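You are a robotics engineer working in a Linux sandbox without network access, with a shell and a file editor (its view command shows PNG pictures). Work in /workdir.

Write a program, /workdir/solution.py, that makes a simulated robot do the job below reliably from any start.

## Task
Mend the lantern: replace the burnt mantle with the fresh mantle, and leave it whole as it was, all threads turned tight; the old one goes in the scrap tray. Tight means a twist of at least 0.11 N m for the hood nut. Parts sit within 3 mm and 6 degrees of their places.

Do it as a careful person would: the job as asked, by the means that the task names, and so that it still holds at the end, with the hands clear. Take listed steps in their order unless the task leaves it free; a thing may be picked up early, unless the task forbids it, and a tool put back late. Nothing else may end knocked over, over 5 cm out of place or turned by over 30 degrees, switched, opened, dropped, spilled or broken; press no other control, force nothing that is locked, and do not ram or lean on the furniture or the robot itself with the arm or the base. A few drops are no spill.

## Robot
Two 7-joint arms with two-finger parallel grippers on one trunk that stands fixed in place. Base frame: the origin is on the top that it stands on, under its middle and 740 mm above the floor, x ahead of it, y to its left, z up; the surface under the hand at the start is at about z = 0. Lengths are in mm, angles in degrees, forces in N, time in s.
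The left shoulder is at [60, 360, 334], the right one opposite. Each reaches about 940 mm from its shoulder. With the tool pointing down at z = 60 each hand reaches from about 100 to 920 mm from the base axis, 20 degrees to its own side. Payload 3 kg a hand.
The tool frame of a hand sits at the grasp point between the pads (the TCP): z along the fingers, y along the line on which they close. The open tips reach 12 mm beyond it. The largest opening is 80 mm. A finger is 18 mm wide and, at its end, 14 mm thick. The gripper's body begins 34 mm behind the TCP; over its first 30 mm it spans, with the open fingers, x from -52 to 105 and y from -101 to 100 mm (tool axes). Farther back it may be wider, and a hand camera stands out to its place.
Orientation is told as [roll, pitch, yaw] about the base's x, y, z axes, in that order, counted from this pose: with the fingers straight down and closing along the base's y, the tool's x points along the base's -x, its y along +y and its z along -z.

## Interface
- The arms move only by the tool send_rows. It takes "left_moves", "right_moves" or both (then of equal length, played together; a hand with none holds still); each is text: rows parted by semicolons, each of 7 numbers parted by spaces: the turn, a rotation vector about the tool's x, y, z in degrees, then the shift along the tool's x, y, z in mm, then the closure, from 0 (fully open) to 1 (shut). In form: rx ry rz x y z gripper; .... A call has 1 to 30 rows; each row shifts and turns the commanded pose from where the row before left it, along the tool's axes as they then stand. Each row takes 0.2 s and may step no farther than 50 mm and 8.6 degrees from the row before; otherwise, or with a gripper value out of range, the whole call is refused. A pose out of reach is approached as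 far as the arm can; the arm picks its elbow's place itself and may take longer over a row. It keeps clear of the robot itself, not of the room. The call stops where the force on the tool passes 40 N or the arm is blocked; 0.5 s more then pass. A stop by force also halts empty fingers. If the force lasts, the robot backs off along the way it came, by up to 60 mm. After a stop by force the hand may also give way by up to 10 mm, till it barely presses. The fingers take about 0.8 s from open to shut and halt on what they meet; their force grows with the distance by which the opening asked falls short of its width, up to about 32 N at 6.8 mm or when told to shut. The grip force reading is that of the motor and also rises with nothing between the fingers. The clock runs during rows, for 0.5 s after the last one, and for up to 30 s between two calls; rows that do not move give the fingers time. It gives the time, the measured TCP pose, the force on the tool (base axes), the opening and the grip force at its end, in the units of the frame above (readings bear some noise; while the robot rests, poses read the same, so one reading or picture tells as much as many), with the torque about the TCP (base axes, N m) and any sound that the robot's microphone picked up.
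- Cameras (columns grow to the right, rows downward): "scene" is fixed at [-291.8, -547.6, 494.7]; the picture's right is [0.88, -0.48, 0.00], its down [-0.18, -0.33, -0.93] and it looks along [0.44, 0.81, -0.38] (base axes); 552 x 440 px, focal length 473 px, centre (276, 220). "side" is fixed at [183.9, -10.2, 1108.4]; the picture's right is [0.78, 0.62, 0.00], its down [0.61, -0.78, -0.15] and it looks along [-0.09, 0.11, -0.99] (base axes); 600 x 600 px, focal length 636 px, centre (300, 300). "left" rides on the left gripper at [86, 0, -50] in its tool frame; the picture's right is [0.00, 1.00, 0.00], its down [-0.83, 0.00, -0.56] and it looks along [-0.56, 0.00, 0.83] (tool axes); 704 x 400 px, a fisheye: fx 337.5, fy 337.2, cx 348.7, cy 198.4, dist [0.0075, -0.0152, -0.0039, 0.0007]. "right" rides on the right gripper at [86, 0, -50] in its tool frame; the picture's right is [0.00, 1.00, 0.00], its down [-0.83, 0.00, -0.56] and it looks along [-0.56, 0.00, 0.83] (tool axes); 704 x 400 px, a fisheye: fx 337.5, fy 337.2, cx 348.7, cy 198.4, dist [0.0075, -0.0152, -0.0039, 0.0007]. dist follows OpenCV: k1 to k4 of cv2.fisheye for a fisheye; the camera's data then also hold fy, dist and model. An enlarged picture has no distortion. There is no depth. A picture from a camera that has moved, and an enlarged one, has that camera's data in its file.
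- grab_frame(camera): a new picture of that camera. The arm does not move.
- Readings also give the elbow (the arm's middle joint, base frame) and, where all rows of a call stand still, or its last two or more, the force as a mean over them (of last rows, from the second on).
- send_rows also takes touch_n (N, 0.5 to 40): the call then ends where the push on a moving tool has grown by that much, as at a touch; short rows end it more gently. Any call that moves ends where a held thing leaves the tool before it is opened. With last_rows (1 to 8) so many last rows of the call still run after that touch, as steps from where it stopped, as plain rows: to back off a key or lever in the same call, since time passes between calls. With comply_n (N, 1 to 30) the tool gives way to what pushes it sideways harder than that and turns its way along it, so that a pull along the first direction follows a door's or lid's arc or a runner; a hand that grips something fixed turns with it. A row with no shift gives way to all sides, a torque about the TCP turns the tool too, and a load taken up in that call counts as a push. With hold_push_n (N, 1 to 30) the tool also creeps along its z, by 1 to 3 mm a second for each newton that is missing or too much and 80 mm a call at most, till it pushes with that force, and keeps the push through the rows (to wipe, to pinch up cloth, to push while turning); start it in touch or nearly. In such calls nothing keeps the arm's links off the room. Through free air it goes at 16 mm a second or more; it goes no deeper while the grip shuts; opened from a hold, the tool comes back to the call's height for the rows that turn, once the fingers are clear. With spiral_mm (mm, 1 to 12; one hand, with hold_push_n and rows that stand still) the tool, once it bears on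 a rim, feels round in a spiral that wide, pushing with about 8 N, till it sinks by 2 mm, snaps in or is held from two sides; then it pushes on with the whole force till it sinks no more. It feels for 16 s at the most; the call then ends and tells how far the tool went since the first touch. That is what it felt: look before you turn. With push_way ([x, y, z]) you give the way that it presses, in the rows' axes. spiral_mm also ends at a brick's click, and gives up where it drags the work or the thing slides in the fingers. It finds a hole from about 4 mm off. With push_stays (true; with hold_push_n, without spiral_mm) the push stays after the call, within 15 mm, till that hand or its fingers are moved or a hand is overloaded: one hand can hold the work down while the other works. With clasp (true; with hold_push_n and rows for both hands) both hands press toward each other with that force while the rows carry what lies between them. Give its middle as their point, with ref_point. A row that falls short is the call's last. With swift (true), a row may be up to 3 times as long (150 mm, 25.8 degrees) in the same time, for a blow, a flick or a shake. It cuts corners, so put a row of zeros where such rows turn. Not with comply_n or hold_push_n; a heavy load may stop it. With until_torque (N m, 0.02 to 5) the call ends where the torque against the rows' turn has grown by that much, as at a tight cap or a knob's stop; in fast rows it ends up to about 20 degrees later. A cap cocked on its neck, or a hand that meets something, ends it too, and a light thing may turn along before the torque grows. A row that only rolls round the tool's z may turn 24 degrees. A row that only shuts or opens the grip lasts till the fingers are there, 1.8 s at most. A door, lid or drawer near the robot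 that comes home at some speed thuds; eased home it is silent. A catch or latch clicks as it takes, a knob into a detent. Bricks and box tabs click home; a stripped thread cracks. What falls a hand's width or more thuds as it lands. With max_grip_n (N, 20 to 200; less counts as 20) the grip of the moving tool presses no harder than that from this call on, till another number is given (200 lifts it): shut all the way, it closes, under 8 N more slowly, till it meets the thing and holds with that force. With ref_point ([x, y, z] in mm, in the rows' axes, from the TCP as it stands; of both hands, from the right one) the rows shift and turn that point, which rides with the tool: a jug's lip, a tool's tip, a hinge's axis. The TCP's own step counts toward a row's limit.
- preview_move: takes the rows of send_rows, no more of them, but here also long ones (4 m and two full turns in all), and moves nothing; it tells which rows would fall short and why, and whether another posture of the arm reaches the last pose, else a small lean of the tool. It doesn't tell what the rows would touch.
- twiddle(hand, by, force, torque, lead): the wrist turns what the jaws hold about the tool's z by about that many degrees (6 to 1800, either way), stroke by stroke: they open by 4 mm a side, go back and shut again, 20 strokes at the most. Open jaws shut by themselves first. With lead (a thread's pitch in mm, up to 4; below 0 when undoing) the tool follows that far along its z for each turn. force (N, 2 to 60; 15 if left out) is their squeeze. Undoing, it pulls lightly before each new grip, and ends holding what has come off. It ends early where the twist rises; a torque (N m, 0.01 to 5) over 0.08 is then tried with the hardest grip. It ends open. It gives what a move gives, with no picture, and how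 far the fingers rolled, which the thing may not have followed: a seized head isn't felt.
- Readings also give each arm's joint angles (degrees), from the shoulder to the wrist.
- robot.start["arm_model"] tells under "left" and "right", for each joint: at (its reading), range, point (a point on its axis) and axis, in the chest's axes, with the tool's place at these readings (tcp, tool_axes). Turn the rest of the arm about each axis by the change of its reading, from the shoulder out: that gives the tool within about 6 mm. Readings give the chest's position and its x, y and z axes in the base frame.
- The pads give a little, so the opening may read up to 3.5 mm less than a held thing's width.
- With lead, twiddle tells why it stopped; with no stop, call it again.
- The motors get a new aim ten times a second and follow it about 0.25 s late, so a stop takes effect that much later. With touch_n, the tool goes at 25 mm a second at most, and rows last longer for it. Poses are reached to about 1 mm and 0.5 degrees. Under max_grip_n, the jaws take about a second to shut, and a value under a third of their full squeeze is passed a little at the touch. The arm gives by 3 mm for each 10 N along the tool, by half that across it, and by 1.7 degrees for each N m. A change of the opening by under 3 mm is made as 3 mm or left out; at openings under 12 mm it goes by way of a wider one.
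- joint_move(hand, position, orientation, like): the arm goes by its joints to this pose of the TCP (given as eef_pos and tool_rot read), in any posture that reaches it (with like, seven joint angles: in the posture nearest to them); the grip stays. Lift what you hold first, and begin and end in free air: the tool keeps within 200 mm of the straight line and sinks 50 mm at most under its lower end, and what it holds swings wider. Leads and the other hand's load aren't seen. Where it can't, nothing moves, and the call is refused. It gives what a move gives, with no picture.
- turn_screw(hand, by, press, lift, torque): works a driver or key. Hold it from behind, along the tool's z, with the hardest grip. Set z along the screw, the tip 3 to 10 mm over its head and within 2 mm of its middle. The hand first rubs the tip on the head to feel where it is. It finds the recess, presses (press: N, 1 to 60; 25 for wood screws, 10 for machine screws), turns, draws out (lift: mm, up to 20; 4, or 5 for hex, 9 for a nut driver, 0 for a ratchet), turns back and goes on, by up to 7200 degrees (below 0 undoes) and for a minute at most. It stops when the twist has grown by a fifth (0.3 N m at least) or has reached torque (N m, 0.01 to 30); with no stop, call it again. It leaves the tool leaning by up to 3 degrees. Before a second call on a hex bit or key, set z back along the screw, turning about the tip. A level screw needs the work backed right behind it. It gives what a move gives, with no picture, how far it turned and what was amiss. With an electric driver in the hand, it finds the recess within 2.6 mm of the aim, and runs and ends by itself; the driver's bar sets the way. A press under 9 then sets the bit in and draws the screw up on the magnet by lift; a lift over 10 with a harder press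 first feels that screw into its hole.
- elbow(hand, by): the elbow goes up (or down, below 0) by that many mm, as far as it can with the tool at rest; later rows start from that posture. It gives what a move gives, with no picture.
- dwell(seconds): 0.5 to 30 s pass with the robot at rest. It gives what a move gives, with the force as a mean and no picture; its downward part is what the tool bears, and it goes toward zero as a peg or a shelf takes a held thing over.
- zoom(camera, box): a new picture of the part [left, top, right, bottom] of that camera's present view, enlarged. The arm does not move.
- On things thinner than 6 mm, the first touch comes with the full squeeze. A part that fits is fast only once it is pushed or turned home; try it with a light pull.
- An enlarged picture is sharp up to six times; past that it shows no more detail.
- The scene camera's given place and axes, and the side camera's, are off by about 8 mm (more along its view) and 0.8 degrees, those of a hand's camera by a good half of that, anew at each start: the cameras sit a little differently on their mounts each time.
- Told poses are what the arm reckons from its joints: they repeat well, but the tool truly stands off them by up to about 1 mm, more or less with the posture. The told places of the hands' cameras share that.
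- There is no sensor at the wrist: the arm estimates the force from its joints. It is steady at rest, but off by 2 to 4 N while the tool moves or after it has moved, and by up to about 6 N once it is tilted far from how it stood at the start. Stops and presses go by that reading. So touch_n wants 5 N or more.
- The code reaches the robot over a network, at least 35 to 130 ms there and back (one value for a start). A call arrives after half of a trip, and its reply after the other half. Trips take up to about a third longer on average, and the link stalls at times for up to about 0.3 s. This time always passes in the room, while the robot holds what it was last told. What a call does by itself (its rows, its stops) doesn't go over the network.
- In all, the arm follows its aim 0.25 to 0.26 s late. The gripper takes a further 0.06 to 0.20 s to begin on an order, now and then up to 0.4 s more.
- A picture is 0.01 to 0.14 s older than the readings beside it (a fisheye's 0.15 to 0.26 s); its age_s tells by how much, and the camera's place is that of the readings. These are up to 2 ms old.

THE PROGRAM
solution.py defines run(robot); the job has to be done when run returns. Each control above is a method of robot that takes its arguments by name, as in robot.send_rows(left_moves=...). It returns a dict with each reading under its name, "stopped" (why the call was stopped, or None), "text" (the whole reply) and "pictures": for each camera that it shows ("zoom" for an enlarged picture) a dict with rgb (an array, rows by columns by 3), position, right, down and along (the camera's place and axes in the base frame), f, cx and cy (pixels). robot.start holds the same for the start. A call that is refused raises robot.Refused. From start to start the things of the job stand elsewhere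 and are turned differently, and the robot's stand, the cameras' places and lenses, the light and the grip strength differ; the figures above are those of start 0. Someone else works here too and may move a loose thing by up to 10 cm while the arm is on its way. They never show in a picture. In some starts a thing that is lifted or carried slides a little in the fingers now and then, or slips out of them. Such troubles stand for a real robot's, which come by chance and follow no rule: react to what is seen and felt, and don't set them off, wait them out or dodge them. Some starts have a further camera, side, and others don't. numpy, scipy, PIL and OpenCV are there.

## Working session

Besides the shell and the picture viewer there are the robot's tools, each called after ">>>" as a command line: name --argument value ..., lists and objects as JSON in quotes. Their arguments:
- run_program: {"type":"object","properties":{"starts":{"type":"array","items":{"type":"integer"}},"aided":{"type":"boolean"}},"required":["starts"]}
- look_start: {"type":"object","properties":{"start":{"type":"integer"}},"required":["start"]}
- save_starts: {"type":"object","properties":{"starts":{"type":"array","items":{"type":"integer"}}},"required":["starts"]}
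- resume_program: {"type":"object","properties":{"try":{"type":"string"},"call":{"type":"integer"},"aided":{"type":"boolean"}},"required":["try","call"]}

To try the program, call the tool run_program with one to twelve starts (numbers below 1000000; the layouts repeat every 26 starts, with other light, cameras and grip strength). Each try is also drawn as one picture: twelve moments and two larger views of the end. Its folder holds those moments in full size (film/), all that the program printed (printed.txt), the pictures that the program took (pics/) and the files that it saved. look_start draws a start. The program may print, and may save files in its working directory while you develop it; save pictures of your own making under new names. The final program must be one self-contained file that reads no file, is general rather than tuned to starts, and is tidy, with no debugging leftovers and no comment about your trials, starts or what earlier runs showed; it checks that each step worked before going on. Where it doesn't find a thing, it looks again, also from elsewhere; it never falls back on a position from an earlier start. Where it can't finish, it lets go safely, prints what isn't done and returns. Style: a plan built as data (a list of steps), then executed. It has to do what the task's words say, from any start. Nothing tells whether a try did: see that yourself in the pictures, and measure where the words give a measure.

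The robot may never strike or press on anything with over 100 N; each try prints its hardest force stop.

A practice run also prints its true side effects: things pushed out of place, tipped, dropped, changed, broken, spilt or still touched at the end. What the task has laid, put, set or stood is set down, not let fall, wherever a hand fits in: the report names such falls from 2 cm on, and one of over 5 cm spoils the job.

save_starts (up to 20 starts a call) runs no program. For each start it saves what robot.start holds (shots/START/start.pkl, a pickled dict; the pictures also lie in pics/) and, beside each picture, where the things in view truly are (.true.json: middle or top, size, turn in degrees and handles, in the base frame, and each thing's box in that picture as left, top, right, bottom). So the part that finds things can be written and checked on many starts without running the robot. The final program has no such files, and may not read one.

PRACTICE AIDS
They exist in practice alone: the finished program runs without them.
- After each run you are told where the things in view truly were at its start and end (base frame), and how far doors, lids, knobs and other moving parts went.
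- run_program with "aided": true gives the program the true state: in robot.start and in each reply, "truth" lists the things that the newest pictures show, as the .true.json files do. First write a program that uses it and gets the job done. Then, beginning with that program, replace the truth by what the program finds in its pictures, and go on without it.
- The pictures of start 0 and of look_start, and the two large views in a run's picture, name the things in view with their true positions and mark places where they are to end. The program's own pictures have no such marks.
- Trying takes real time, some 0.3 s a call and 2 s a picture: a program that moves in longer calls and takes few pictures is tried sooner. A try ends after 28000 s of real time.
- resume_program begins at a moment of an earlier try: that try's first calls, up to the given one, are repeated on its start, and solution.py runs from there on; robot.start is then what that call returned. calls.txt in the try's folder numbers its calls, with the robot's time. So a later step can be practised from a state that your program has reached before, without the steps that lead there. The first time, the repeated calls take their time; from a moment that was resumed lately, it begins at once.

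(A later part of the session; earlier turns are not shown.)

```bash
cd /workdir && cat src/e_world.py src/f_route.py
```

```text
# ---------------------------------------------------------------------------- what is where

CELL = 5
MAP_AXES = np.arange(-250, 751, CELL), np.arange(-750, 751, CELL)
MAP_CELLS = np.stack(np.meshgrid(*MAP_AXES, [0.0], indexing="ij"), -1)[:, :, 0]
TWIGS = 160.0                 # twigs stand out from the hedge by up to this much
ROOMY = 60.0                  # gaps are not measured beyond this


def on_map(layer, points):
    cells = np.round((points[..., :2] - MAP_CELLS[0, 0, :2]) / CELL).astype(int)
    return layer[tuple(np.moveaxis(np.clip(cells, 0, np.array(layer.shape) - 1), -1, 0))]


def distances(cells):
    """How far each cell of the map is from the nearest of these."""
    return ndimage.distance_transform_edt(~cells) * CELL


def gap_from(aside, above):
    return np.hypot(np.maximum(aside, 0), np.maximum(above, 0)) + np.minimum(np.maximum(aside, above), 0)


@dataclass
class Solid:
    """A post that stands on `pose`, drawn out by `half` along x and y and grown all round by `skin`."""
    pose: Pose
    radius: float = 0.0
    height: float = 0.0
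    half: tuple = (0, 0)
    skin: float = 0.0

    def gaps(self, points):
        local = self.pose.local(points)
        aside = norm(np.maximum(np.abs(local[..., :2]) - self.half, 0)) - self.radius
        return gap_from(aside, np.abs(local[..., 2] - self.height / 2) - self.height / 2) - self.skin


class Uncharted:
    """Large patches not seen to be bare table; something as tall as the leaflet may stand there."""

    def __init__(self, patches):
        self.aside = distances(patches)

    def gaps(self, points):
        return gap_from(on_map(self.aside, points), points[..., 2] - 275)


def least_gap(solids, points, sizes=0.0):
    """For each set of points, or balls of these sizes, the least room to the table and the solids."""
    middle = points.mean(1)
    extent = (norm(points - middle[:, None]) + sizes).max(1)
    least = np.minimum(ROOMY, (points[..., 2] - sizes).min(1))
    for solid in solids:
        near = solid.gaps(middle) - extent < least
        if near.any():
            least[near] = np.minimum(least[near], (solid.gaps(points[near]) - sizes).min(1))
    return least


def solids_of(thing, pose):
    if thing is LANTERN:
        return [Solid(pose, radius, height) for radius, height in ((99, 10), (56, 75), (50, 124), (35, 134), (4, 225))]
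    if thing is TRAY:
        walls = [((x * 52, 0, 0), (0, 42)) for x in (-1, 1)] + [((0, y * 42, 0), (52, 0)) for y in (-1, 1)]
        return [Solid(pose @ upright(place), 3, 30, half) for place, half in walls]
    if thing is BLOCK:
        return [Solid(pose, 1, 12, (29, 29)), Solid(pose, 5, 27)]
    if thing is LEAFLET:
        return [Solid(pose @ Pose(np.array([74.0, 0, -42]), turn([0, 29.5, 0])), 0, 305, (85, 210), skin=6)]
    if thing is HOOD:
        return [Solid(pose, 32, 6), Solid(pose, 17, 22)]
    return [Solid(pose, thing.shape.radius, thing.shape.height)]


class World:
    """What has been seen: the poses of loose things, the parts on the lantern, and the bare table."""

    def __init__(self, arms):
        self.random = np.random.default_rng(0)
        self.poses = {}
        self.stack = {part: part.seat for part in PARTS}
        self.lost = set()         # things that are not, or may not be, where `poses` has them
        self.refuted = []         # (thing, place) where a close look showed no such thing
        self.bare = np.zeros(MAP_CELLS.shape[:2], bool)
        self.uncharted = Uncharted(~self.bare)
        self.hedge = []
        self.pole = [Solid(AS_IT_IS, 54, 100), Solid(upright((-18, 0, 0)), 5, 128, (90, 27)),
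                     Solid(Pose(100 * UP, turn([0, -7.5, 0])), 24, 850)]
        self.bases = [Solid(upright(arm.base + [-67, 0, 0]), 25, 20, (63, 68)) for arm in arms]
        self.bases += [Solid(upright(arm.base + [-back, 0, 0]), radius, height, (back, 0)) for arm in arms
                       for back, radius, height in ((42, 73, 45), (42, 68, 90), (25, 63, 140), (0, 58, 334))]

    @contextmanager
    def supposing(self, poses=(), stack=None):
        """For a while, some things are taken to be elsewhere, or other parts to be on the lantern."""
        real = self.poses, self.stack
        self.poses = self.poses | dict(poses)
        self.stack = {part: height for part, height in self.stack.items() if part not in poses} if stack is None else stack
        try:
            yield
        finally:
            self.poses, self.stack = real

    def pose_of(self, thing):
        return self.poses[LANTERN].shifted(self.stack[thing] * UP) if thing in self.stack else self.poses[thing]

    def seat(self, part):
        return self.poses[LANTERN].shifted((part.seat + part.thread) * UP)

    def shape_of(self, thing):
        shape = thing.shape
        for part, height in self.stack.items() if thing is LANTERN else ():
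            shape = shape.topped(part.shape, height)
        return shape

    def solids(self, without=()):
        known = list(self.poses) + list(self.stack if LANTERN in self.poses else ())
        return self.pole + self.bases + self.hedge + [solid for thing in known if thing not in without
                                                      for solid in solids_of(thing, self.pose_of(thing))]

    def footprint_gaps(self, points, without=()):
        return np.min([solid.gaps(points + 5 * UP) for solid in self.solids(without)], 0)

    def in_sight(self, places, eye, thing):
        """At which of the places a thing would not be hidden from `eye` by the others."""
        feet = places + 20 * UP
        rays = feet[:, None] + (eye - feet)[:, None] * np.linspace(0, 0.6, 10)[:, None]
        solids = self.solids([thing, BLOCK, *(self.stack if thing is LANTERN else ())])
        return least_gap(solids + [self.uncharted] * (thing in SMALL_THINGS), rays) > 0

    def inside(self, thing, points):
        """Which points lie over the tray or the block."""
        if thing not in self.poses:
            return np.zeros(points.shape[:-1], bool)
        return (np.abs(self.poses[thing].local(points)) < thing.shape.corners[2])[..., :2].all(-1)

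    def supported(self, places):
        """These places, at the height of what would carry a part there."""
        heights = TRAY_FLOOR * self.inside(TRAY, places) + BLOCK.shape.height * self.inside(BLOCK, places)
        return places * [1, 1, 0] + np.multiply.outer(heights, UP)

    def chart(self, bare):
        self.bare = bare
        unexplained = ~bare & (self.footprint_gaps(MAP_CELLS) > 25)
        cores = distances(~unexplained) > 80
        self.uncharted = Uncharted(unexplained & (distances(cores) < 110))

    def place_hedge(self, views):
        """Finds the table's edge beyond which the pictures show dark foliage rather than lawn."""
        cells = grid(range(-1100, 1101, 10), range(-1100, 1101, 10), [0]).reshape(221, 221, 3)
        bare, foliage = np.zeros((2, 221, 221))
        for view in views:
            pixels = view.project(cells)
            redness, blueness, brightness = np.moveaxis(sample(cv2.blur(view.colours, (5, 5)), pixels), 2, 0)
            green = view.shows(pixels) & (blueness < -0.25) & (redness < 0.05)
            foliage += green * np.clip(-4 * (brightness + 0.65), -1, 1)
            bare += view.shows_bare(cells) - 1.0 * green
        labels, _ = ndimage.label(ndimage.binary_opening(bare > 0, iterations=2))
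        table = cells[labels == np.argmax(np.bincount(labels.ravel(), bare.ravel() > 0))]
        headings = cv2.minAreaRect(table[:, :2].astype(np.float32))[2] + np.arange(0, 360, 90)
        edges = [(heading, (table @ compass(heading)).max()) for heading in headings]
        support, heading, edge = max((foliage[cells @ compass(heading) > edge].sum(), heading, edge) for heading, edge in edges)
        middle = (edge - TWIGS + 1000) * compass(heading)
        self.hedge = [Solid(upright(middle, heading), 0, 3000, (1000, 3000))] if support > 300 else []

    def lantern_can_shift(self, shift):
        """Whether its feet keep clear of all things on the way, or move straight away from those that are close."""
        shares = np.linspace(0, 1, 12)
        track = self.poses[LANTERN].place + np.outer(shares, shift)
        room = np.minimum(self.footprint_gaps(track, [LANTERN, *self.stack]), self.uncharted.gaps(track))
        return (room > np.minimum(102, room[0] - 1 + 0.85 * shares * norm(shift))).all()

    def free_spots(self, part):
        """Places on the table with room for a part and for the fingers."""
        spots = MAP_CELLS[::6, ::6].reshape(-1, 3)
        room = np.minimum(self.footprint_gaps(spots) - 30, self.uncharted.gaps(spots) - 50)
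        return spots[np.minimum(room, on_map(distances(~self.bare), spots)) > part.shape.radius + 20]


# ---------------------------------------------------------------------------- choosing the moves

STROKE = 120                  # the nut is turned in strokes of this angle
LIFTS = (30, 70, 150, 245)    # heights at which a part may be carried over the table
LOOK_BACK = 65.0              # the hand stands back by this much to look before it acts
# How the open fingers stand round a part: spare opening, side, cost. From one side, a finger draws it in as it shuts.
CENTRED = ((16, 0, 0), (7, 0, 0.25))
ONE_SIDED = ((99, -1, 0.8), (99, 1, 0.8))
# Room wanted for: the hand's body, the jaws, the joints (degrees), the arm to itself, its links, the load.
ROOM_AT_WORK = np.array([6, 1.3, 5, 10, 12, 7])
ROOM_IN_TRAVEL = np.array([25, 25, 3, 15, 30, 0])
SELF_GUARD = (25, 14)         # the robot keeps the hand's body and the jaws this much farther from its own arms


def on_lantern(pose):
    return pose.place[..., 2] > 100


def rolled(tool, angle):
    return Pose(tool.place, tool.frame @ turn(angle * UP))


@dataclass
class Route:
    """A way to carry a part, or many of them in arrays. `hold` is the tool's pose in the part's axes."""
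    posture: np.ndarray
    source: Pose
    hold: Pose
    width: np.ndarray
    opening: np.ndarray
    goal: Pose
    lift: np.ndarray
    cost: np.ndarray

    def __getitem__(self, index):
        return Route(*(field[index] for field in vars(self).values()))

    def over(self, pose):
        rise = np.where(on_lantern(pose), ABOVE_ROD - pose.place[..., 2], self.lift)
        return (pose @ self.hold).shifted(np.multiply.outer(rise, UP))

    def before(self, pose):
        over = self.over(pose)
        return over.shifted(-LOOK_BACK * compass(facing(over.frame)))

    def back_from(self, pose):
        return pose @ self.hold @ upright(-LOOK_BACK * UP)

    def passing(self, rooms):
        """Those that leave room enough, the tighter ones at a higher cost."""
        strain = ROOM_AT_WORK[:rooms.shape[1]] / np.maximum(rooms, 0.1)
        return replace(self, cost=self.cost + (strain ** 2).sum(1))[strain.max(1) < 1]

    def cheapest_first(self):
        return self[np.argsort(self.cost)]


class Planner:
    """Tries moves of one arm against the world, with the other arm as it stands in `other_posture`."""

    def __init__(self, world, arm, other, other_posture, part=None):
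        self.arm, self.part, self.random = arm, part, world.random
        balls = zip(other.balls(other_posture[None])[0], other.ball_size)
        hand = other.tool(other_posture[None])[0] @ upright((28, 0, -140))
        other_arm = [Solid(hand, 0, 152, (82, 101))] + [Solid(upright(at), skin=size + 5) for at, size in balls]
        self.solids = world.solids([LANTERN, *world.stack] if part is LANTERN else [part]) + other_arm + [world.uncharted]
        self.guarded = [self.solids + [replace(solid, skin=solid.skin + margin) for solid in world.bases + other_arm]
                        for margin in SELF_GUARD]

    def pick(self, routes, count):
        """So many of the routes, by lot, the cheap ones being the likelier."""
        return routes[np.argsort(routes.cost - 0.25 * self.random.gumbel(size=len(routes.cost)))[:count]]

    def hand_rooms(self, tools, openings):
        keys = np.c_[tools.place, 20 * tools.frame.reshape(-1, 9), openings].round()
        _, first, back = np.unique(keys, axis=0, return_index=True, return_inverse=True)
        points = tools[first].carry(HAND_POINTS), tools[first].carry(jaw_points(openings[first]))
        return np.column_stack([least_gap(solids, some) for solids, some in zip(self.guarded, points)])[back.ravel()]

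    def rooms(self, postures, openings, loads=None):
        """The room that each posture leaves, as in ROOM_AT_WORK. `loads` are the carried part's poses."""
        arm, outer = self.arm, self.arm.ball_link > 2
        return np.c_[self.hand_rooms(arm.tool(postures), openings), arm.slack(postures), arm.own_gap(postures),
                     least_gap(self.solids, arm.balls(postures)[:, outer], arm.ball_size[outer]),
                     np.full(len(postures), ROOMY) if loads is None else least_gap(self.solids, loads.carry(self.part.rims))]

    def sift(self, routes, legs, loaded=()):
        """The routes that get through these tool poses in turn; the part counts on the `loaded` legs."""
        postures, least = routes.posture.copy(), np.full((len(routes.cost), 6), ROOMY)
        for leg, (start, end) in enumerate(zip([self.arm.tool(postures)] + legs, legs)):
            for tools in steps_between(start, end, 40, 20):
                live = np.flatnonzero((least > ROOM_AT_WORK).all(1))
                postures[live], there = self.arm.follow(postures[live], tools[live], 4)
                loads = tools[live] @ routes.hold[live].undone() if leg in loaded else None
                least[live] = np.minimum(least[live], self.rooms(postures[live], routes.opening[live], loads) * there[:, None])
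        return routes.passing(least)

    def postured(self, routes):
        """Routes with the postures in which the arm gets to where they begin."""
        routes = self.pick(routes.passing(self.hand_rooms(routes.source @ routes.hold, routes.opening)), 100)
        postures, index = self.arm.reach(routes.source @ routes.hold)
        routes = replace(routes[index], posture=postures, cost=routes.cost[index] + norm(postures[:, [2, 4]] / 270) ** 2)
        return self.pick(routes.passing(self.rooms(routes.posture, routes.opening)), 120)

    def stands(self, tools, costs=0.0):
        """Ways to stand at any of these tool poses with the hand open."""
        nothing = np.zeros(len(tools.place))
        holds = in_a_row([AS_IT_IS] * len(nothing))
        return self.postured(Route(nothing, tools, holds, nothing, nothing + 80, tools, nothing, nothing + costs)).cheapest_first()

    def grasps(self, sources, grips, styles=CENTRED):
        """Ways to take the part at any of these poses, as routes that lead nowhere yet."""
        which, heading, tilt, height, width, roll, x, z, cost, spare, side, dearer = np.array([
            (which, heading, tilt, grip.height, grip.width, grip.roll, *grip.at, grip.cost, *style) for grip in grips
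            for which, heading, tilt, style in product(range(len(sources.place)), grip.headings, grip.tilts, styles)]).T
        openings, frames = np.minimum(width + spare, 80), tool_frame(heading, tilt) @ turn(np.outer(roll, UP))
        aside = (side * (openings - width - 12) / 2)[:, None] * frames[..., 1]
        sources = sources[which.astype(int)] @ Pose(aside, np.eye(3))
        holds = Pose(np.outer(height, UP) - apply(frames, np.c_[x, 0 * x, z]), frames)
        too_low = 2.5 - (sources @ holds).carry(FINGER_POINTS)[..., 2].min(1)
        holds = holds.shifted(-np.clip(too_low, 0, 3)[:, None] * holds.axis)
        tools, routes = sources @ holds, Route(cost, sources, holds, width, openings, sources, 0 * cost, cost + dearer)
        routes = self.postured(routes[(np.abs(tools.frame[:, 2, 1]) < 0.1) & (tools.axis[:, 2] < -0.3)])
        return self.sift(routes, [routes.back_from(routes.source)])

    def twists(self, grasps):
        """The grasps that leave room for a stroke either way."""
        legs = [rolled(grasps.source @ grasps.hold, share * STROKE) for share in (-0.5, 0.5)]
        return self.sift(grasps, legs).cheapest_first()

    def carries(self, grasps, goals, goal_costs):
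        """Routes from these grasps to any of the goals."""
        grasp, lift = grid(range(len(grasps.cost)), LIFTS).T
        routes = replace(grasps[grasp.astype(int)], lift=lift)
        routes.cost += np.abs(lift - 70) / 400
        routes = self.pick(self.sift(routes, [routes.over(routes.source)]), 120)
        route, goal = grid(range(len(routes.cost)), range(len(goal_costs))).astype(int).T
        routes = replace(routes[route], goal=goals[goal])
        start, end = routes.source @ routes.hold, routes.goal @ routes.hold
        swing = angle_between(start, end)
        routes.cost += goal_costs[goal] + 0.6 * (swing / 120) ** 2
        routes = self.pick(routes[(end.axis[:, 2] < -0.3) & (swing < 175)], 12000)
        routes = self.pick(routes.passing(self.hand_rooms(routes.goal @ routes.hold, routes.opening)), 700)
        postures = routes.posture
        for tools in steps_between(routes.source @ routes.hold, routes.goal @ routes.hold, 150, 40):
            postures, there = self.arm.follow(postures, tools, 4)
        routes = self.pick(routes.passing(self.rooms(postures, routes.opening) * there[:, None]), 200)
        legs = [routes.over(routes.source), routes.before(routes.goal), routes.over(routes.goal),
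                routes.goal @ routes.hold, routes.back_from(routes.goal)]
        return self.sift(routes, legs, loaded=(1, 2)).cheapest_first()

    def waypoints(self, start, end):
        """The two postures, and others that may be of use on the way from one to the other."""
        stops = [start, end, self.arm.rest]
        for one, other in ((start, end), (end, start)):
            stops += [np.r_[one[:joints], other[joints:]] for joints in (1, 3)]
            stops += [np.r_[one[0], rest] + angle * OUTWARD for angle in (-15, 15, 35) for rest in (one[1:], self.arm.tall[1:])]
            tool = self.arm.tool(one[None])
            for up, back in ((70, 0), (200, 0), (0, 90), (130, 130)):
                stops.append(self.arm.follow(one[None], tool.shifted(up * UP - back * tool.axis), 10)[0][0])
            stops += list(one + self.random.normal(0, 20, (10, 7)))
        stops = np.array(stops)
        return np.r_[stops[:2], stops[2:][(self.rooms(stops[2:], np.full(len(stops) - 2, 70)) > ROOM_AT_WORK).all(1)]]

    def way(self, start, end):
        """Postures that lead from one to another in straight joint moves; none if there is no way."""
        stops = self.waypoints(start, end)
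        cramped = np.maximum(0.4 * ROOM_IN_TRAVEL - self.rooms(stops[:2], np.full(2, 70)), 0)
        counts = (np.abs(stops[:, None] - stops).max(2) / 5).astype(int) + 3
        costs, checked = 3 + 0.1 * counts, np.zeros(counts.shape, bool)
        while True:
            total, before = dijkstra(costs, indices=1, return_predecessors=True)
            chain = [0]
            while chain[-1] != 1:
                chain.append(before[chain[-1]])
            if total[0] > 2000 or checked[chain[:-1], chain[1:]].all():
                return list(stops[chain[1:]]) if total[0] <= 2000 else []
            i, j = next(leg for leg in zip(chain, chain[1:]) if not checked[leg])
            postures = np.linspace(stops[i], stops[j], counts[i, j] + 2)[1:-1]
            near_ends = np.clip(2 - np.abs(postures[:, None] - stops[:2])[..., :6].max(2) / 8, 0, 1)
            rooms = self.rooms(postures, np.full(len(postures), 70)) + (near_ends[..., None] * cramped).max(1)
            costs[[i, j], [j, i]] += np.maximum((ROOM_IN_TRAVEL / np.maximum(rooms, 0.1)) ** 4 - 0.3, 0).sum()
            checked[[i, j], [j, i]] = True
```

```bash
cd /workdir && cat src/g_hand.py src/h_find.py
```

```text
# ---------------------------------------------------------------------------- driving a hand

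class Hand:
    """One arm with its gripper and camera. `readings` is shared by both hands."""

    def __init__(self, robot, readings, name):
        self.robot, self.readings, self.name = robot, readings, name
        self.arm = Arm(robot.start, name)
        self.lens = robot.start["pictures"][name]
        self.told_camera = self.tool.undone() @ told_pose(self.lens)
        self.camera_error, self.calibrated = AS_IT_IS, False
        self.closure, self.holding = 0.0, False

    def read(self, what):
        return np.array(self.readings[f"{self.name}_{what}"], float)

    @property
    def tool(self):
        return Pose(self.read("eef_pos"), Rotation.from_euler("xyz", self.read("tool_rot"), degrees=True).as_matrix()
                    @ FINGERS_DOWN)

    @property
    def posture(self):
        return self.read("joint angles")

    def call(self, control, **arguments):
        try:
            reply = getattr(self.robot, control)(**arguments)
        except self.robot.Refused as refusal:
            raise Setback(f"{control} was refused: {refusal}") from None
        self.readings.update(reply)
        return reply

    def rows(self, targets, stride, swing):
        rows, at = [], self.tool
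        for target in targets:
            for step in steps_between(at, target, stride, swing):
                change, at = at.undone() @ step, step
                rows.append([*turn_vector(change.frame), *change.place, self.closure])
        return rows

    def moves(self, rows):
        return {f"{self.name}_moves": ";".join(" ".join(f"{value:.3f}" for value in row) for row in rows)}

    def send(self, rows, **options):
        """Runs the rows; tells whether they ended at a touch that was asked for."""
        for first in range(0, len(rows), 30):
            reply = self.call("send_rows", **self.moves(rows[first:first + 30]), **options)
            why = reply["stopped"] or ("out of reach" if "out of reach" in reply["text"] else "")
            self.holding &= "left the tool" not in why and bool(self.read("grip_width") > 5)
            if "as was asked" in why or ("spiral_mm" in options and self.holding):
                return True
            if why:
                raise Setback(f"the {self.name} arm stopped: {why}")
        return False

    def move(self, *targets, stride=30, **options):
        """Goes in straight lines through the tool poses, halting at each."""
        return any(self.send(self.rows([target], stride, 7), **options) for target in targets)

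    def grope(self, shift):
        """Goes slowly through room that has not been seen; tells whether nothing was in the way."""
        with suppress(Setback):
            return not self.move(self.tool.shifted(shift), stride=2.5, touch_n=7)

    def roll(self, angle, **options):
        count = int(np.ceil(abs(angle) / 24))
        self.send([[0, 0, angle / count, 0, 0, 0, self.closure]] * count, **options)

    def sink(self, height, feel_round):
        """Lowers the tool till its load bears; tells whether that was at this height."""
        stalls = 0
        while stalls < 2 + feel_round:
            before = self.tool
            if stalls < 2:
                self.move(before.shifted((height - 4 - before.place[2]) * UP), stride=2.5, touch_n=6)
            else:
                self.send([[0] * 6 + [1]] * 2, hold_push_n=5, spiral_mm=3, push_way=(-UP @ before.frame).tolist())
            if self.tool.place[2] < height + 2.5:
                return True
            stalls = stalls + 1 if before.place[2] - self.tool.place[2] < 2 else 1
        return False

    def can_move(self, *targets):
        reply = self.call("preview_move", **self.moves(self.rows(targets, 400, 90)))
        return "every row is in reach" in reply["text"]

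    def open(self, width):
        self.closure, self.holding = 1 - min(width, 80) / 80, False
        self.send([[0] * 6 + [self.closure]])

    def shut(self, force=20):
        self.closure, self.holding = 1, True
        self.send([[0] * 6 + [1]], max_grip_n=force)

    def swing(self, posture):
        """Goes to a posture by the joints, in pieces short enough to keep to the straight way."""
        count = int(np.abs(posture - self.posture)[:6].max() / 55) + 1
        for piece in np.linspace(self.posture, posture, count + 1)[1:]:
            tool = self.arm.tool(piece[None])[0]
            angles = Rotation.from_matrix(tool.frame @ FINGERS_DOWN).as_euler("xyz", degrees=True)
            reply = self.call("joint_move", hand=self.name, position=tool.place.tolist(), orientation=angles.tolist(),
                              like=piece.tolist())
            asked, reached = self.arm.balls(np.array([piece, self.posture]))[:, self.arm.ball_link > 2]
            if reply["stopped"] or norm(reached - asked).max() > 40:
                raise Setback(f"the {self.name} arm did not get to its posture: {reply['stopped']}")

    def view(self, picture):
        return View(picture, told_pose(picture) @ self.camera_error)

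    def look(self):
        return self.view(self.call("grab_frame", camera=self.name)["pictures"][self.name])

    def zoom(self, points, margin):
        """An enlarged picture that takes in the points and so many mm around them."""
        whole = View(self.lens, self.tool @ self.told_camera @ self.camera_error)
        pixels = whole.project(points)
        middle = np.clip((pixels.min(0) + pixels.max(0)) / 2, 20, whole.size - 20)
        half = max(np.ptp(pixels, axis=0).max() / 2 + margin * whole.pixels_per_mm(points.mean(0)), 30)
        box = np.clip([middle - half, middle + half], 0, whole.size).astype(int).ravel()
        return self.view(self.call("zoom", camera=self.name, box=box.tolist())["pictures"]["zoom"])


class Crew:
    """The two hands: one works while the other rests out of the way."""

    def __init__(self, robot):
        readings = dict(robot.start)
        self.hands = [Hand(robot, readings, name) for name in ("left", "right")]
        self.world = World([hand.arm for hand in self.hands])

    def other(self, hand):
        return self.hands[hand is self.hands[0]]

    def planner(self, hand, part=None):
        return Planner(self.world, hand.arm, self.other(hand).arm, self.other(hand).arm.rest, part)

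    def offers(self, routes_by, part=None, hands=None):
        """The best routes that `routes_by(planner)` gives for the hands, as (hand, route)."""
        hands = hands or [hand for hand in self.hands if hand.calibrated or part is None]
        offers = [(hand, route) for hand in hands for route in routes_by(self.planner(hand, part))[:6]]

        def cost(offer):
            hand, route = offer
            change = np.abs(route.posture - hand.posture).max()
            return route.cost + change / 400 + 0.5 * (np.abs(hand.posture - hand.arm.rest).max() < 30)

        return sorted(offers, key=cost)

    def travel(self, hand, posture):
        other = self.other(hand)
        planner = Planner(self.world, hand.arm, other.arm, other.posture)
        stops = planner.way(hand.posture, posture)
        for stop in stops:
            hand.swing(stop)
        return bool(stops)

    def retire(self, hand):
        if np.abs(hand.posture - hand.arm.rest).max() > 6 and not self.travel(hand, hand.arm.rest):
            raise Setback(f"the {hand.name} arm finds no way to its rest")

    def choose_rests(self):
        """Lets each arm rest facing away from the middle, if the hedge leaves room for that."""
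        for hand in self.hands * 2:
            rests = hand.arm.tall + np.outer([180, 165, 150, 0, -15], OUTWARD)
            rooms = self.planner(hand).rooms(rests, np.full(len(rests), 80))
            hand.arm.rest = rests[np.argmax(rooms[:, [0, 4]].min(1))]

    def withdraw(self):
        for hand in sorted(self.hands, key=lambda hand: hand.tool.place[2]):
            self.retire(hand)

    def approach(self, offers, start, moves=lambda route: []):
        """Brings the empty hand of the first offer that works to `start(route)`, ready for `moves(route)`."""
        for hand, route in offers:
            self.retire(self.other(hand))
            posture = route.posture[None]
            for tool in steps_between(hand.arm.tool(posture), in_a_row([start(route)]), 20, 10):
                posture, _ = hand.arm.follow(posture, tool)
            if self.travel(hand, posture[0]) and (not moves(route) or hand.can_move(*moves(route))):
                return hand, route
        raise NoWay("neither arm finds a clear way")

    def stand_at(self, tools, hands=None):
        """Brings a hand to one of these tool poses."""
        offers = self.offers(lambda planner: planner.stands(tools), hands=hands)
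        return self.approach(offers, lambda route: route.source)[0]


# ---------------------------------------------------------------------------- finding things

LOOKOUTS = [(230, 0, 440), (330, 220, 440), (330, -220, 440)]
MORE_LOOKOUTS = grid((150, 380), (0, 220, -220), [300]).tolist() + [(350, 450, 300), (350, -450, 300)]
STILL_THERE, FOUND, SURE = 0.55, 0.75, 0.92    # shares of a thing's usual score
STANDING = np.array([2, 2, 0.6, 0, 0, 0])      # how far off things may well be: along and about x, y, z
RESTING = np.array([2, 2, 0.6, 0, 0, 4])
SEATED = np.array([0.7, 0.7, 0.7, 0.7, 0.7, 0])
THREADED = np.array([0.5, 0.5, 2, 0, 0, 0])
ASKEW = np.array([1.5, 1.5, 3, 4, 4, 0])
HELD = np.array([2.5, 0.4, 2.5, 0.5, 4, 0])    # in the tool's axes


def looking_at(point, headings, tilts, distances, asides=(0,)):
    """Tool poses that stand back from a point along the fingers, and to one side."""
    headings, tilts, distances, asides = grid(headings, tilts, distances, asides).T
    frames = tool_frame(headings, tilts)
    return Pose(point - distances[:, None] * frames[..., 2] + asides[:, None] * frames[..., 1], frames)


def best_first(fits):
    return sorted(fits, key=lambda fit: -fit[1])


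class Finder:
    """Keeps the world's poses up to date by looking."""

    def __init__(self, crew):
        self.crew, self.world = crew, crew.world

    def sight(self, hand, thing, pose, freedom=None, reach=16):
        """The pose of a thing that is near this one, from an enlarged picture, with the score of the fit."""
        shape, reach = self.world.shape_of(thing), 2 if on_lantern(pose) else reach
        if freedom is None:
            level = abs(pose.axis[2]) > 0.99 and not isinstance(shape, Panel)
            freedom = ASKEW if on_lantern(pose) else STANDING if level else RESTING
        view = hand.zoom(pose.carry(shape.outline(pose.local(hand.tool.place))[0]), reach + 5)
        guesses = [(pose, 1)]
        if thing.tipping and freedom is STANDING:
            guesses.append((pose @ thing.reversed, 0.85 if pose.axis[2] > 0 else 1))
        fits = [(refine(view, shape, slide(view, shape, guess, reach, 2)[0], freedom), odds) for guess, odds in guesses]
        (pose, score), _ = max(fits, key=lambda fit: fit[0][1] * fit[1])
        return pose, score / thing.clarity

    def confirm(self, hand, thing):
        """Looks at a thing where it was last seen, and notes its pose."""
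        world = self.world
        thing = LANTERN if thing in world.stack else thing
        pose, score = self.sight(hand, thing, world.poses[thing])
        if score < STILL_THERE:
            world.lost.add(thing)
            world.refuted.append((thing, world.poses[thing].place))
            raise Setback(f"the {thing.name} is not where it was expected")
        world.poses[thing] = upright(pose.place * [1, 1, 0]) if thing is LANTERN else pose

    def confirm_seated(self, hand, part):
        """Looks whether a part that was let go on the lantern has stayed in its place."""
        world = self.world
        if self.sight(hand, part, world.seat(part), SEATED)[1] < 0.4:
            world.lost.add(part)
            raise Setback(f"the {part.name} is not seen in its place")
        world.stack[part] = part.seat + part.thread
        del world.poses[part]

    def hold_on(self, hand, part, hold):
        """The tool's pose in the axes of the part that it holds, as it is seen now."""
        expected = hand.tool @ hold.undone()
        view = hand.zoom(expected.carry(part.rims), 10)
        for looseness in (1, 3):
            pose, score = refine(view, part.shape, expected, HELD * looseness, hand.tool.frame,
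                                 (looseness, 0.8, 0.4, 0.25))
            if score > STILL_THERE * part.clarity:
                return pose.undone() @ hand.tool
        raise Setback(f"the {part.name} is not seen in the fingers")

    def nut_rise(self, hand):
        """How far the nut stands above its seat."""
        stack = self.world.stack
        last = stack.pop(NUT)
        try:
            self.confirm(hand, LANTERN)
        finally:
            stack[NUT] = last
        seat = self.world.poses[LANTERN].shifted(NUT.seat * UP)
        view, poses = hand.zoom(seat.carry(NUT.rims), 15), seat.shifted(np.outer(np.arange(-1.5, 9, 0.25), UP))
        scores = view.agreement(NUT.shape.outline(seat.local(view.camera.place)), poses, 0.7)
        pose, score = refine(view, NUT.shape, Pose(poses.place[np.argmax(scores)], seat.frame), THREADED)
        if score < STILL_THERE * NUT.clarity:
            raise Setback("the nut is not seen on the rod")
        return pose.place[2] - NUT.seat

    def likely_places(self, wide, thing):
        """Places on the table that are in sight and show the thing's colour."""
        bare = wide.shows_bare(MAP_CELLS)
        likely = (distances(bare) < 90) & (norm(MAP_CELLS - wide.camera.place * [1, 1, 0]) < 1.1 * wide.camera.place[2])
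        if thing is LEAFLET:
            likely[::2], likely[:, ::2] = False, False
        places = self.world.supported(MAP_CELLS[likely]) if thing in SMALL_THINGS else MAP_CELLS[likely & ~bare]
        if thing.colour:
            probes = wide.project(places + min(0.6 * thing.shape.height, 22) * UP)
            places = places[sample(cv2.blur(wide.coloured(thing.colour), (11, 11)), probes) > 0.25]
        return places[self.world.in_sight(places, wide.camera.place, thing)]

    def credit(self, thing, pose, wide=None):
        """How far a sighting is to be believed, going by earlier close looks there and by its colour."""
        credit = 0.8 ** sum(other is thing and norm(place - pose.place) < 15 for other, place in self.world.refuted)
        if wide and thing in SMALL_THINGS:
            body = pose.carry(0.7 * thing.rims + 0.15 * thing.shape.height * UP)
            credit *= min(1, 0.3 + sample(wide.coloured(thing.colour), wide.project(body)).mean())
        return credit

    def proposals(self, hand, wide, thing):
        """The few poses of a thing that fit best, of all that can be seen from here."""
        shape, places, found = self.world.shape_of(thing), self.likely_places(wide, thing), []
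        tiles, blur = places[:, :2] // 170, 5 if thing is LEAFLET else 2.5
        for tile in np.unique(tiles, axis=0):
            here, tries = places[(tiles == tile).all(1)], []
            view = hand.zoom(here, 45) if thing in SMALL_THINGS else wide
            for attitude in thing.attitudes:
                outline = shape.outline(attitude.shifted(here.mean(0)).local(view.camera.place))
                scores = view.agreement([half[::len(half) // 100 + 1] for half in outline], attitude.shifted(here), blur)
                tries.append((attitude.shifted(here[np.argmax(scores)]), scores.max()))
            found += [refine(view, shape, pose, RESTING * blur / 2, blurs=(2, 0.7))
                      for pose, _ in tries[:1] + best_first(tries[1:])[:2]]
        found = [(pose, score * self.credit(thing, pose, wide)) for pose, score in found]
        return [pose for pose, score in best_first(found)[:3] if score > STILL_THERE * thing.clarity]

    def search(self, hand, wide, thing):
        """Sightings of a thing from where the hand is, beginning where it was last seen."""
        last = self.world.poses.get(thing)
        if last is not None and not on_lantern(last) and wide.shows(wide.project(last.place)):
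            yield self.sight(hand, thing, last, reach=10)
        for guess in self.proposals(hand, wide, thing):
            yield self.sight(hand, thing, guess, reach=10)

    def lookouts(self, places):
        """Brings a hand to each of the places that it can get to; gives the hand and its picture."""
        for place in places:
            with suppress(NoWay):
                hand = self.crew.stand_at(looking_at(np.array(place), (165, 180, 195), (22, 30), [0]))
                yield hand, hand.look()

    def survey(self, sights, things, thorough=True):
        """Looks for things through (hand, wide picture) pairs; gives the pictures."""
        views, best = [], dict.fromkeys(things, FOUND)
        for hand, wide in sights:
            views.append(wide)
            for thing in things:
                for pose, score in self.search(hand, wide, thing) if best[thing] < SURE else ():
                    score *= self.credit(thing, pose, wide)
                    if score > best[thing]:
                        self.world.poses[thing], best[thing] = pose, score
                        self.world.lost.discard(thing)
                    if score > SURE:
                        break
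            if not thorough and min(best.values()) > SURE:
                break
        return views

    def overlook(self):
        """Charts the table, the hedge and the big things from high above."""
        def sights():
            for hand, roll in product(self.crew.hands, (65, -65, 0)):
                hand.swing(np.r_[hand.arm.tall[:6], roll])
                yield hand, hand.look()

        self.crew.withdraw()
        views = self.survey(sights(), (LANTERN, LEAFLET, TRAY, BLOCK))
        self.world.place_hedge(views)
        self.world.chart(np.any([view.shows_bare(MAP_CELLS) for view in views], 0))
        self.crew.choose_rests()

    def look_round(self):
        """Looks at the table and the things beside the lantern from closer by."""
        views = self.survey(self.lookouts(LOOKOUTS), (TRAY, BLOCK, FRESH))
        self.world.chart(np.any([self.world.bare] + [view.shows_bare(MAP_CELLS) for view in views], 0))

    def look_on_lantern(self, part):
        """Looks whether a lost part has come to rest on the lantern, at any height."""
        world = self.world
        hand = self.crew.stand_at(looking_at(world.poses[LANTERN].place + 235 * UP, range(0, 360, 20), [15], [70]))
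        self.confirm(hand, LANTERN)
        poses = world.seat(part).shifted(np.outer(np.arange(0, ABOVE_ROD - 14 - part.seat - part.thread), UP))
        view = hand.zoom(poses.carry(part.rims).reshape(-1, 3), 5)
        scores = view.agreement(part.shape.outline(world.seat(part).local(view.camera.place)), poses, 1)
        pose, score = self.sight(hand, part, Pose(poses.place[np.argmax(scores)], poses.frame))
        if score * self.credit(part, pose) > STILL_THERE:
            world.poses[part] = pose
            world.lost.discard(part)

    def look_near(self, place, height):
        """Brings a hand to where its camera looks down on a place; gives the hand and its picture."""
        with suppress(NoWay):
            hand = self.crew.stand_at(looking_at(place * [1, 1, 0] + height * UP, range(0, 360, 20), (20, 34), [0]))
            yield hand, hand.look()

    def need(self, thing):
        """Makes sure that a thing's pose is known: looks where it last was, then all over the table."""
        world = self.world

        def missing():
            return thing not in world.stack and (thing in world.lost or thing not in world.poses)

        last = world.poses.get(thing)
        if missing() and last is not None:
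            if thing in SMALL_THINGS and norm((last.place - world.poses[LANTERN].place)[:2]) < 45:
                self.look_on_lantern(thing)
            if missing():
                self.survey(self.look_near(last.place, 440 if thing is LANTERN else 270), [thing])
        for places in (LOOKOUTS, MORE_LOOKOUTS):
            if missing():
                self.survey(self.lookouts(places), [thing], thorough=False)
        if missing():
            raise Setback(f"the {thing.name} was not found")

    def calibrate(self, hand):
        """Finds how the hand's camera sits, from how the lantern seems to shift between viewpoints."""
        shape, sightings = self.world.shape_of(LANTERN), []
        top = self.world.poses[LANTERN].shifted(205 * UP)
        outward = heading_of(hand.arm.base - top.place)
        for turned, tilt, distance, aside in ((0, 35, 130, 0), (-60, 35, 75, 35), (-60, 0, 75, 0), (60, 0, 75, 0),
                                              (60, 35, 75, -35), (0, 15, 75, 0)):
            off, farther = grid(range(-120, 121, 15), (0, 50)).T
            tools = looking_at(top.place, outward + turned + off[::2], [tilt], [distance, distance + 50], [aside])
            offers = self.crew.offers(lambda planner: planner.stands(tools, (off / 50) ** 2 + farther / 80), hands=[hand])
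            with suppress(NoWay):
                self.crew.approach(offers, lambda route: route.source)
                pose, score = self.sight(hand, LANTERN, self.world.poses[LANTERN], STANDING + [0, 0, 3, 0, 0, 0])
                told = hand.tool @ hand.told_camera
                if score > STILL_THERE:
                    sightings.append((told, (told @ hand.camera_error).undone() @ pose.shifted(205 * UP)))
        if len(sightings) < 3:
            print(f"  the {hand.name} hand gets no good view of the lantern and is not used on it")
            return
        told, seen = (in_a_row(poses) for poses in zip(*sightings))

        def misses(x):
            cameras = told @ Pose(x[:3], turn(x[3:6]))
            places = (cameras @ seen).place
            rays, miss = unit(places - cameras.place), places - [x[6], x[7], 205]
            miss = miss - 0.6 * rays * (miss * rays).sum(1, keepdims=True)
            return np.r_[miss.ravel() / 0.5, x[:3] / 4, x[3:6] / 0.35]

        fit = optimize.least_squares(misses, np.r_[np.zeros(6), top.place[:2]], loss="soft_l1")
        if np.abs(fit.fun).max() > 6:
            raise Setback("the sightings of the lantern do not agree")
        hand.camera_error, hand.calibrated = Pose(fit.x[:3], turn(fit.x[3:6])), True
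        self.world.poses[LANTERN] = upright([*fit.x[6:], 0])
```

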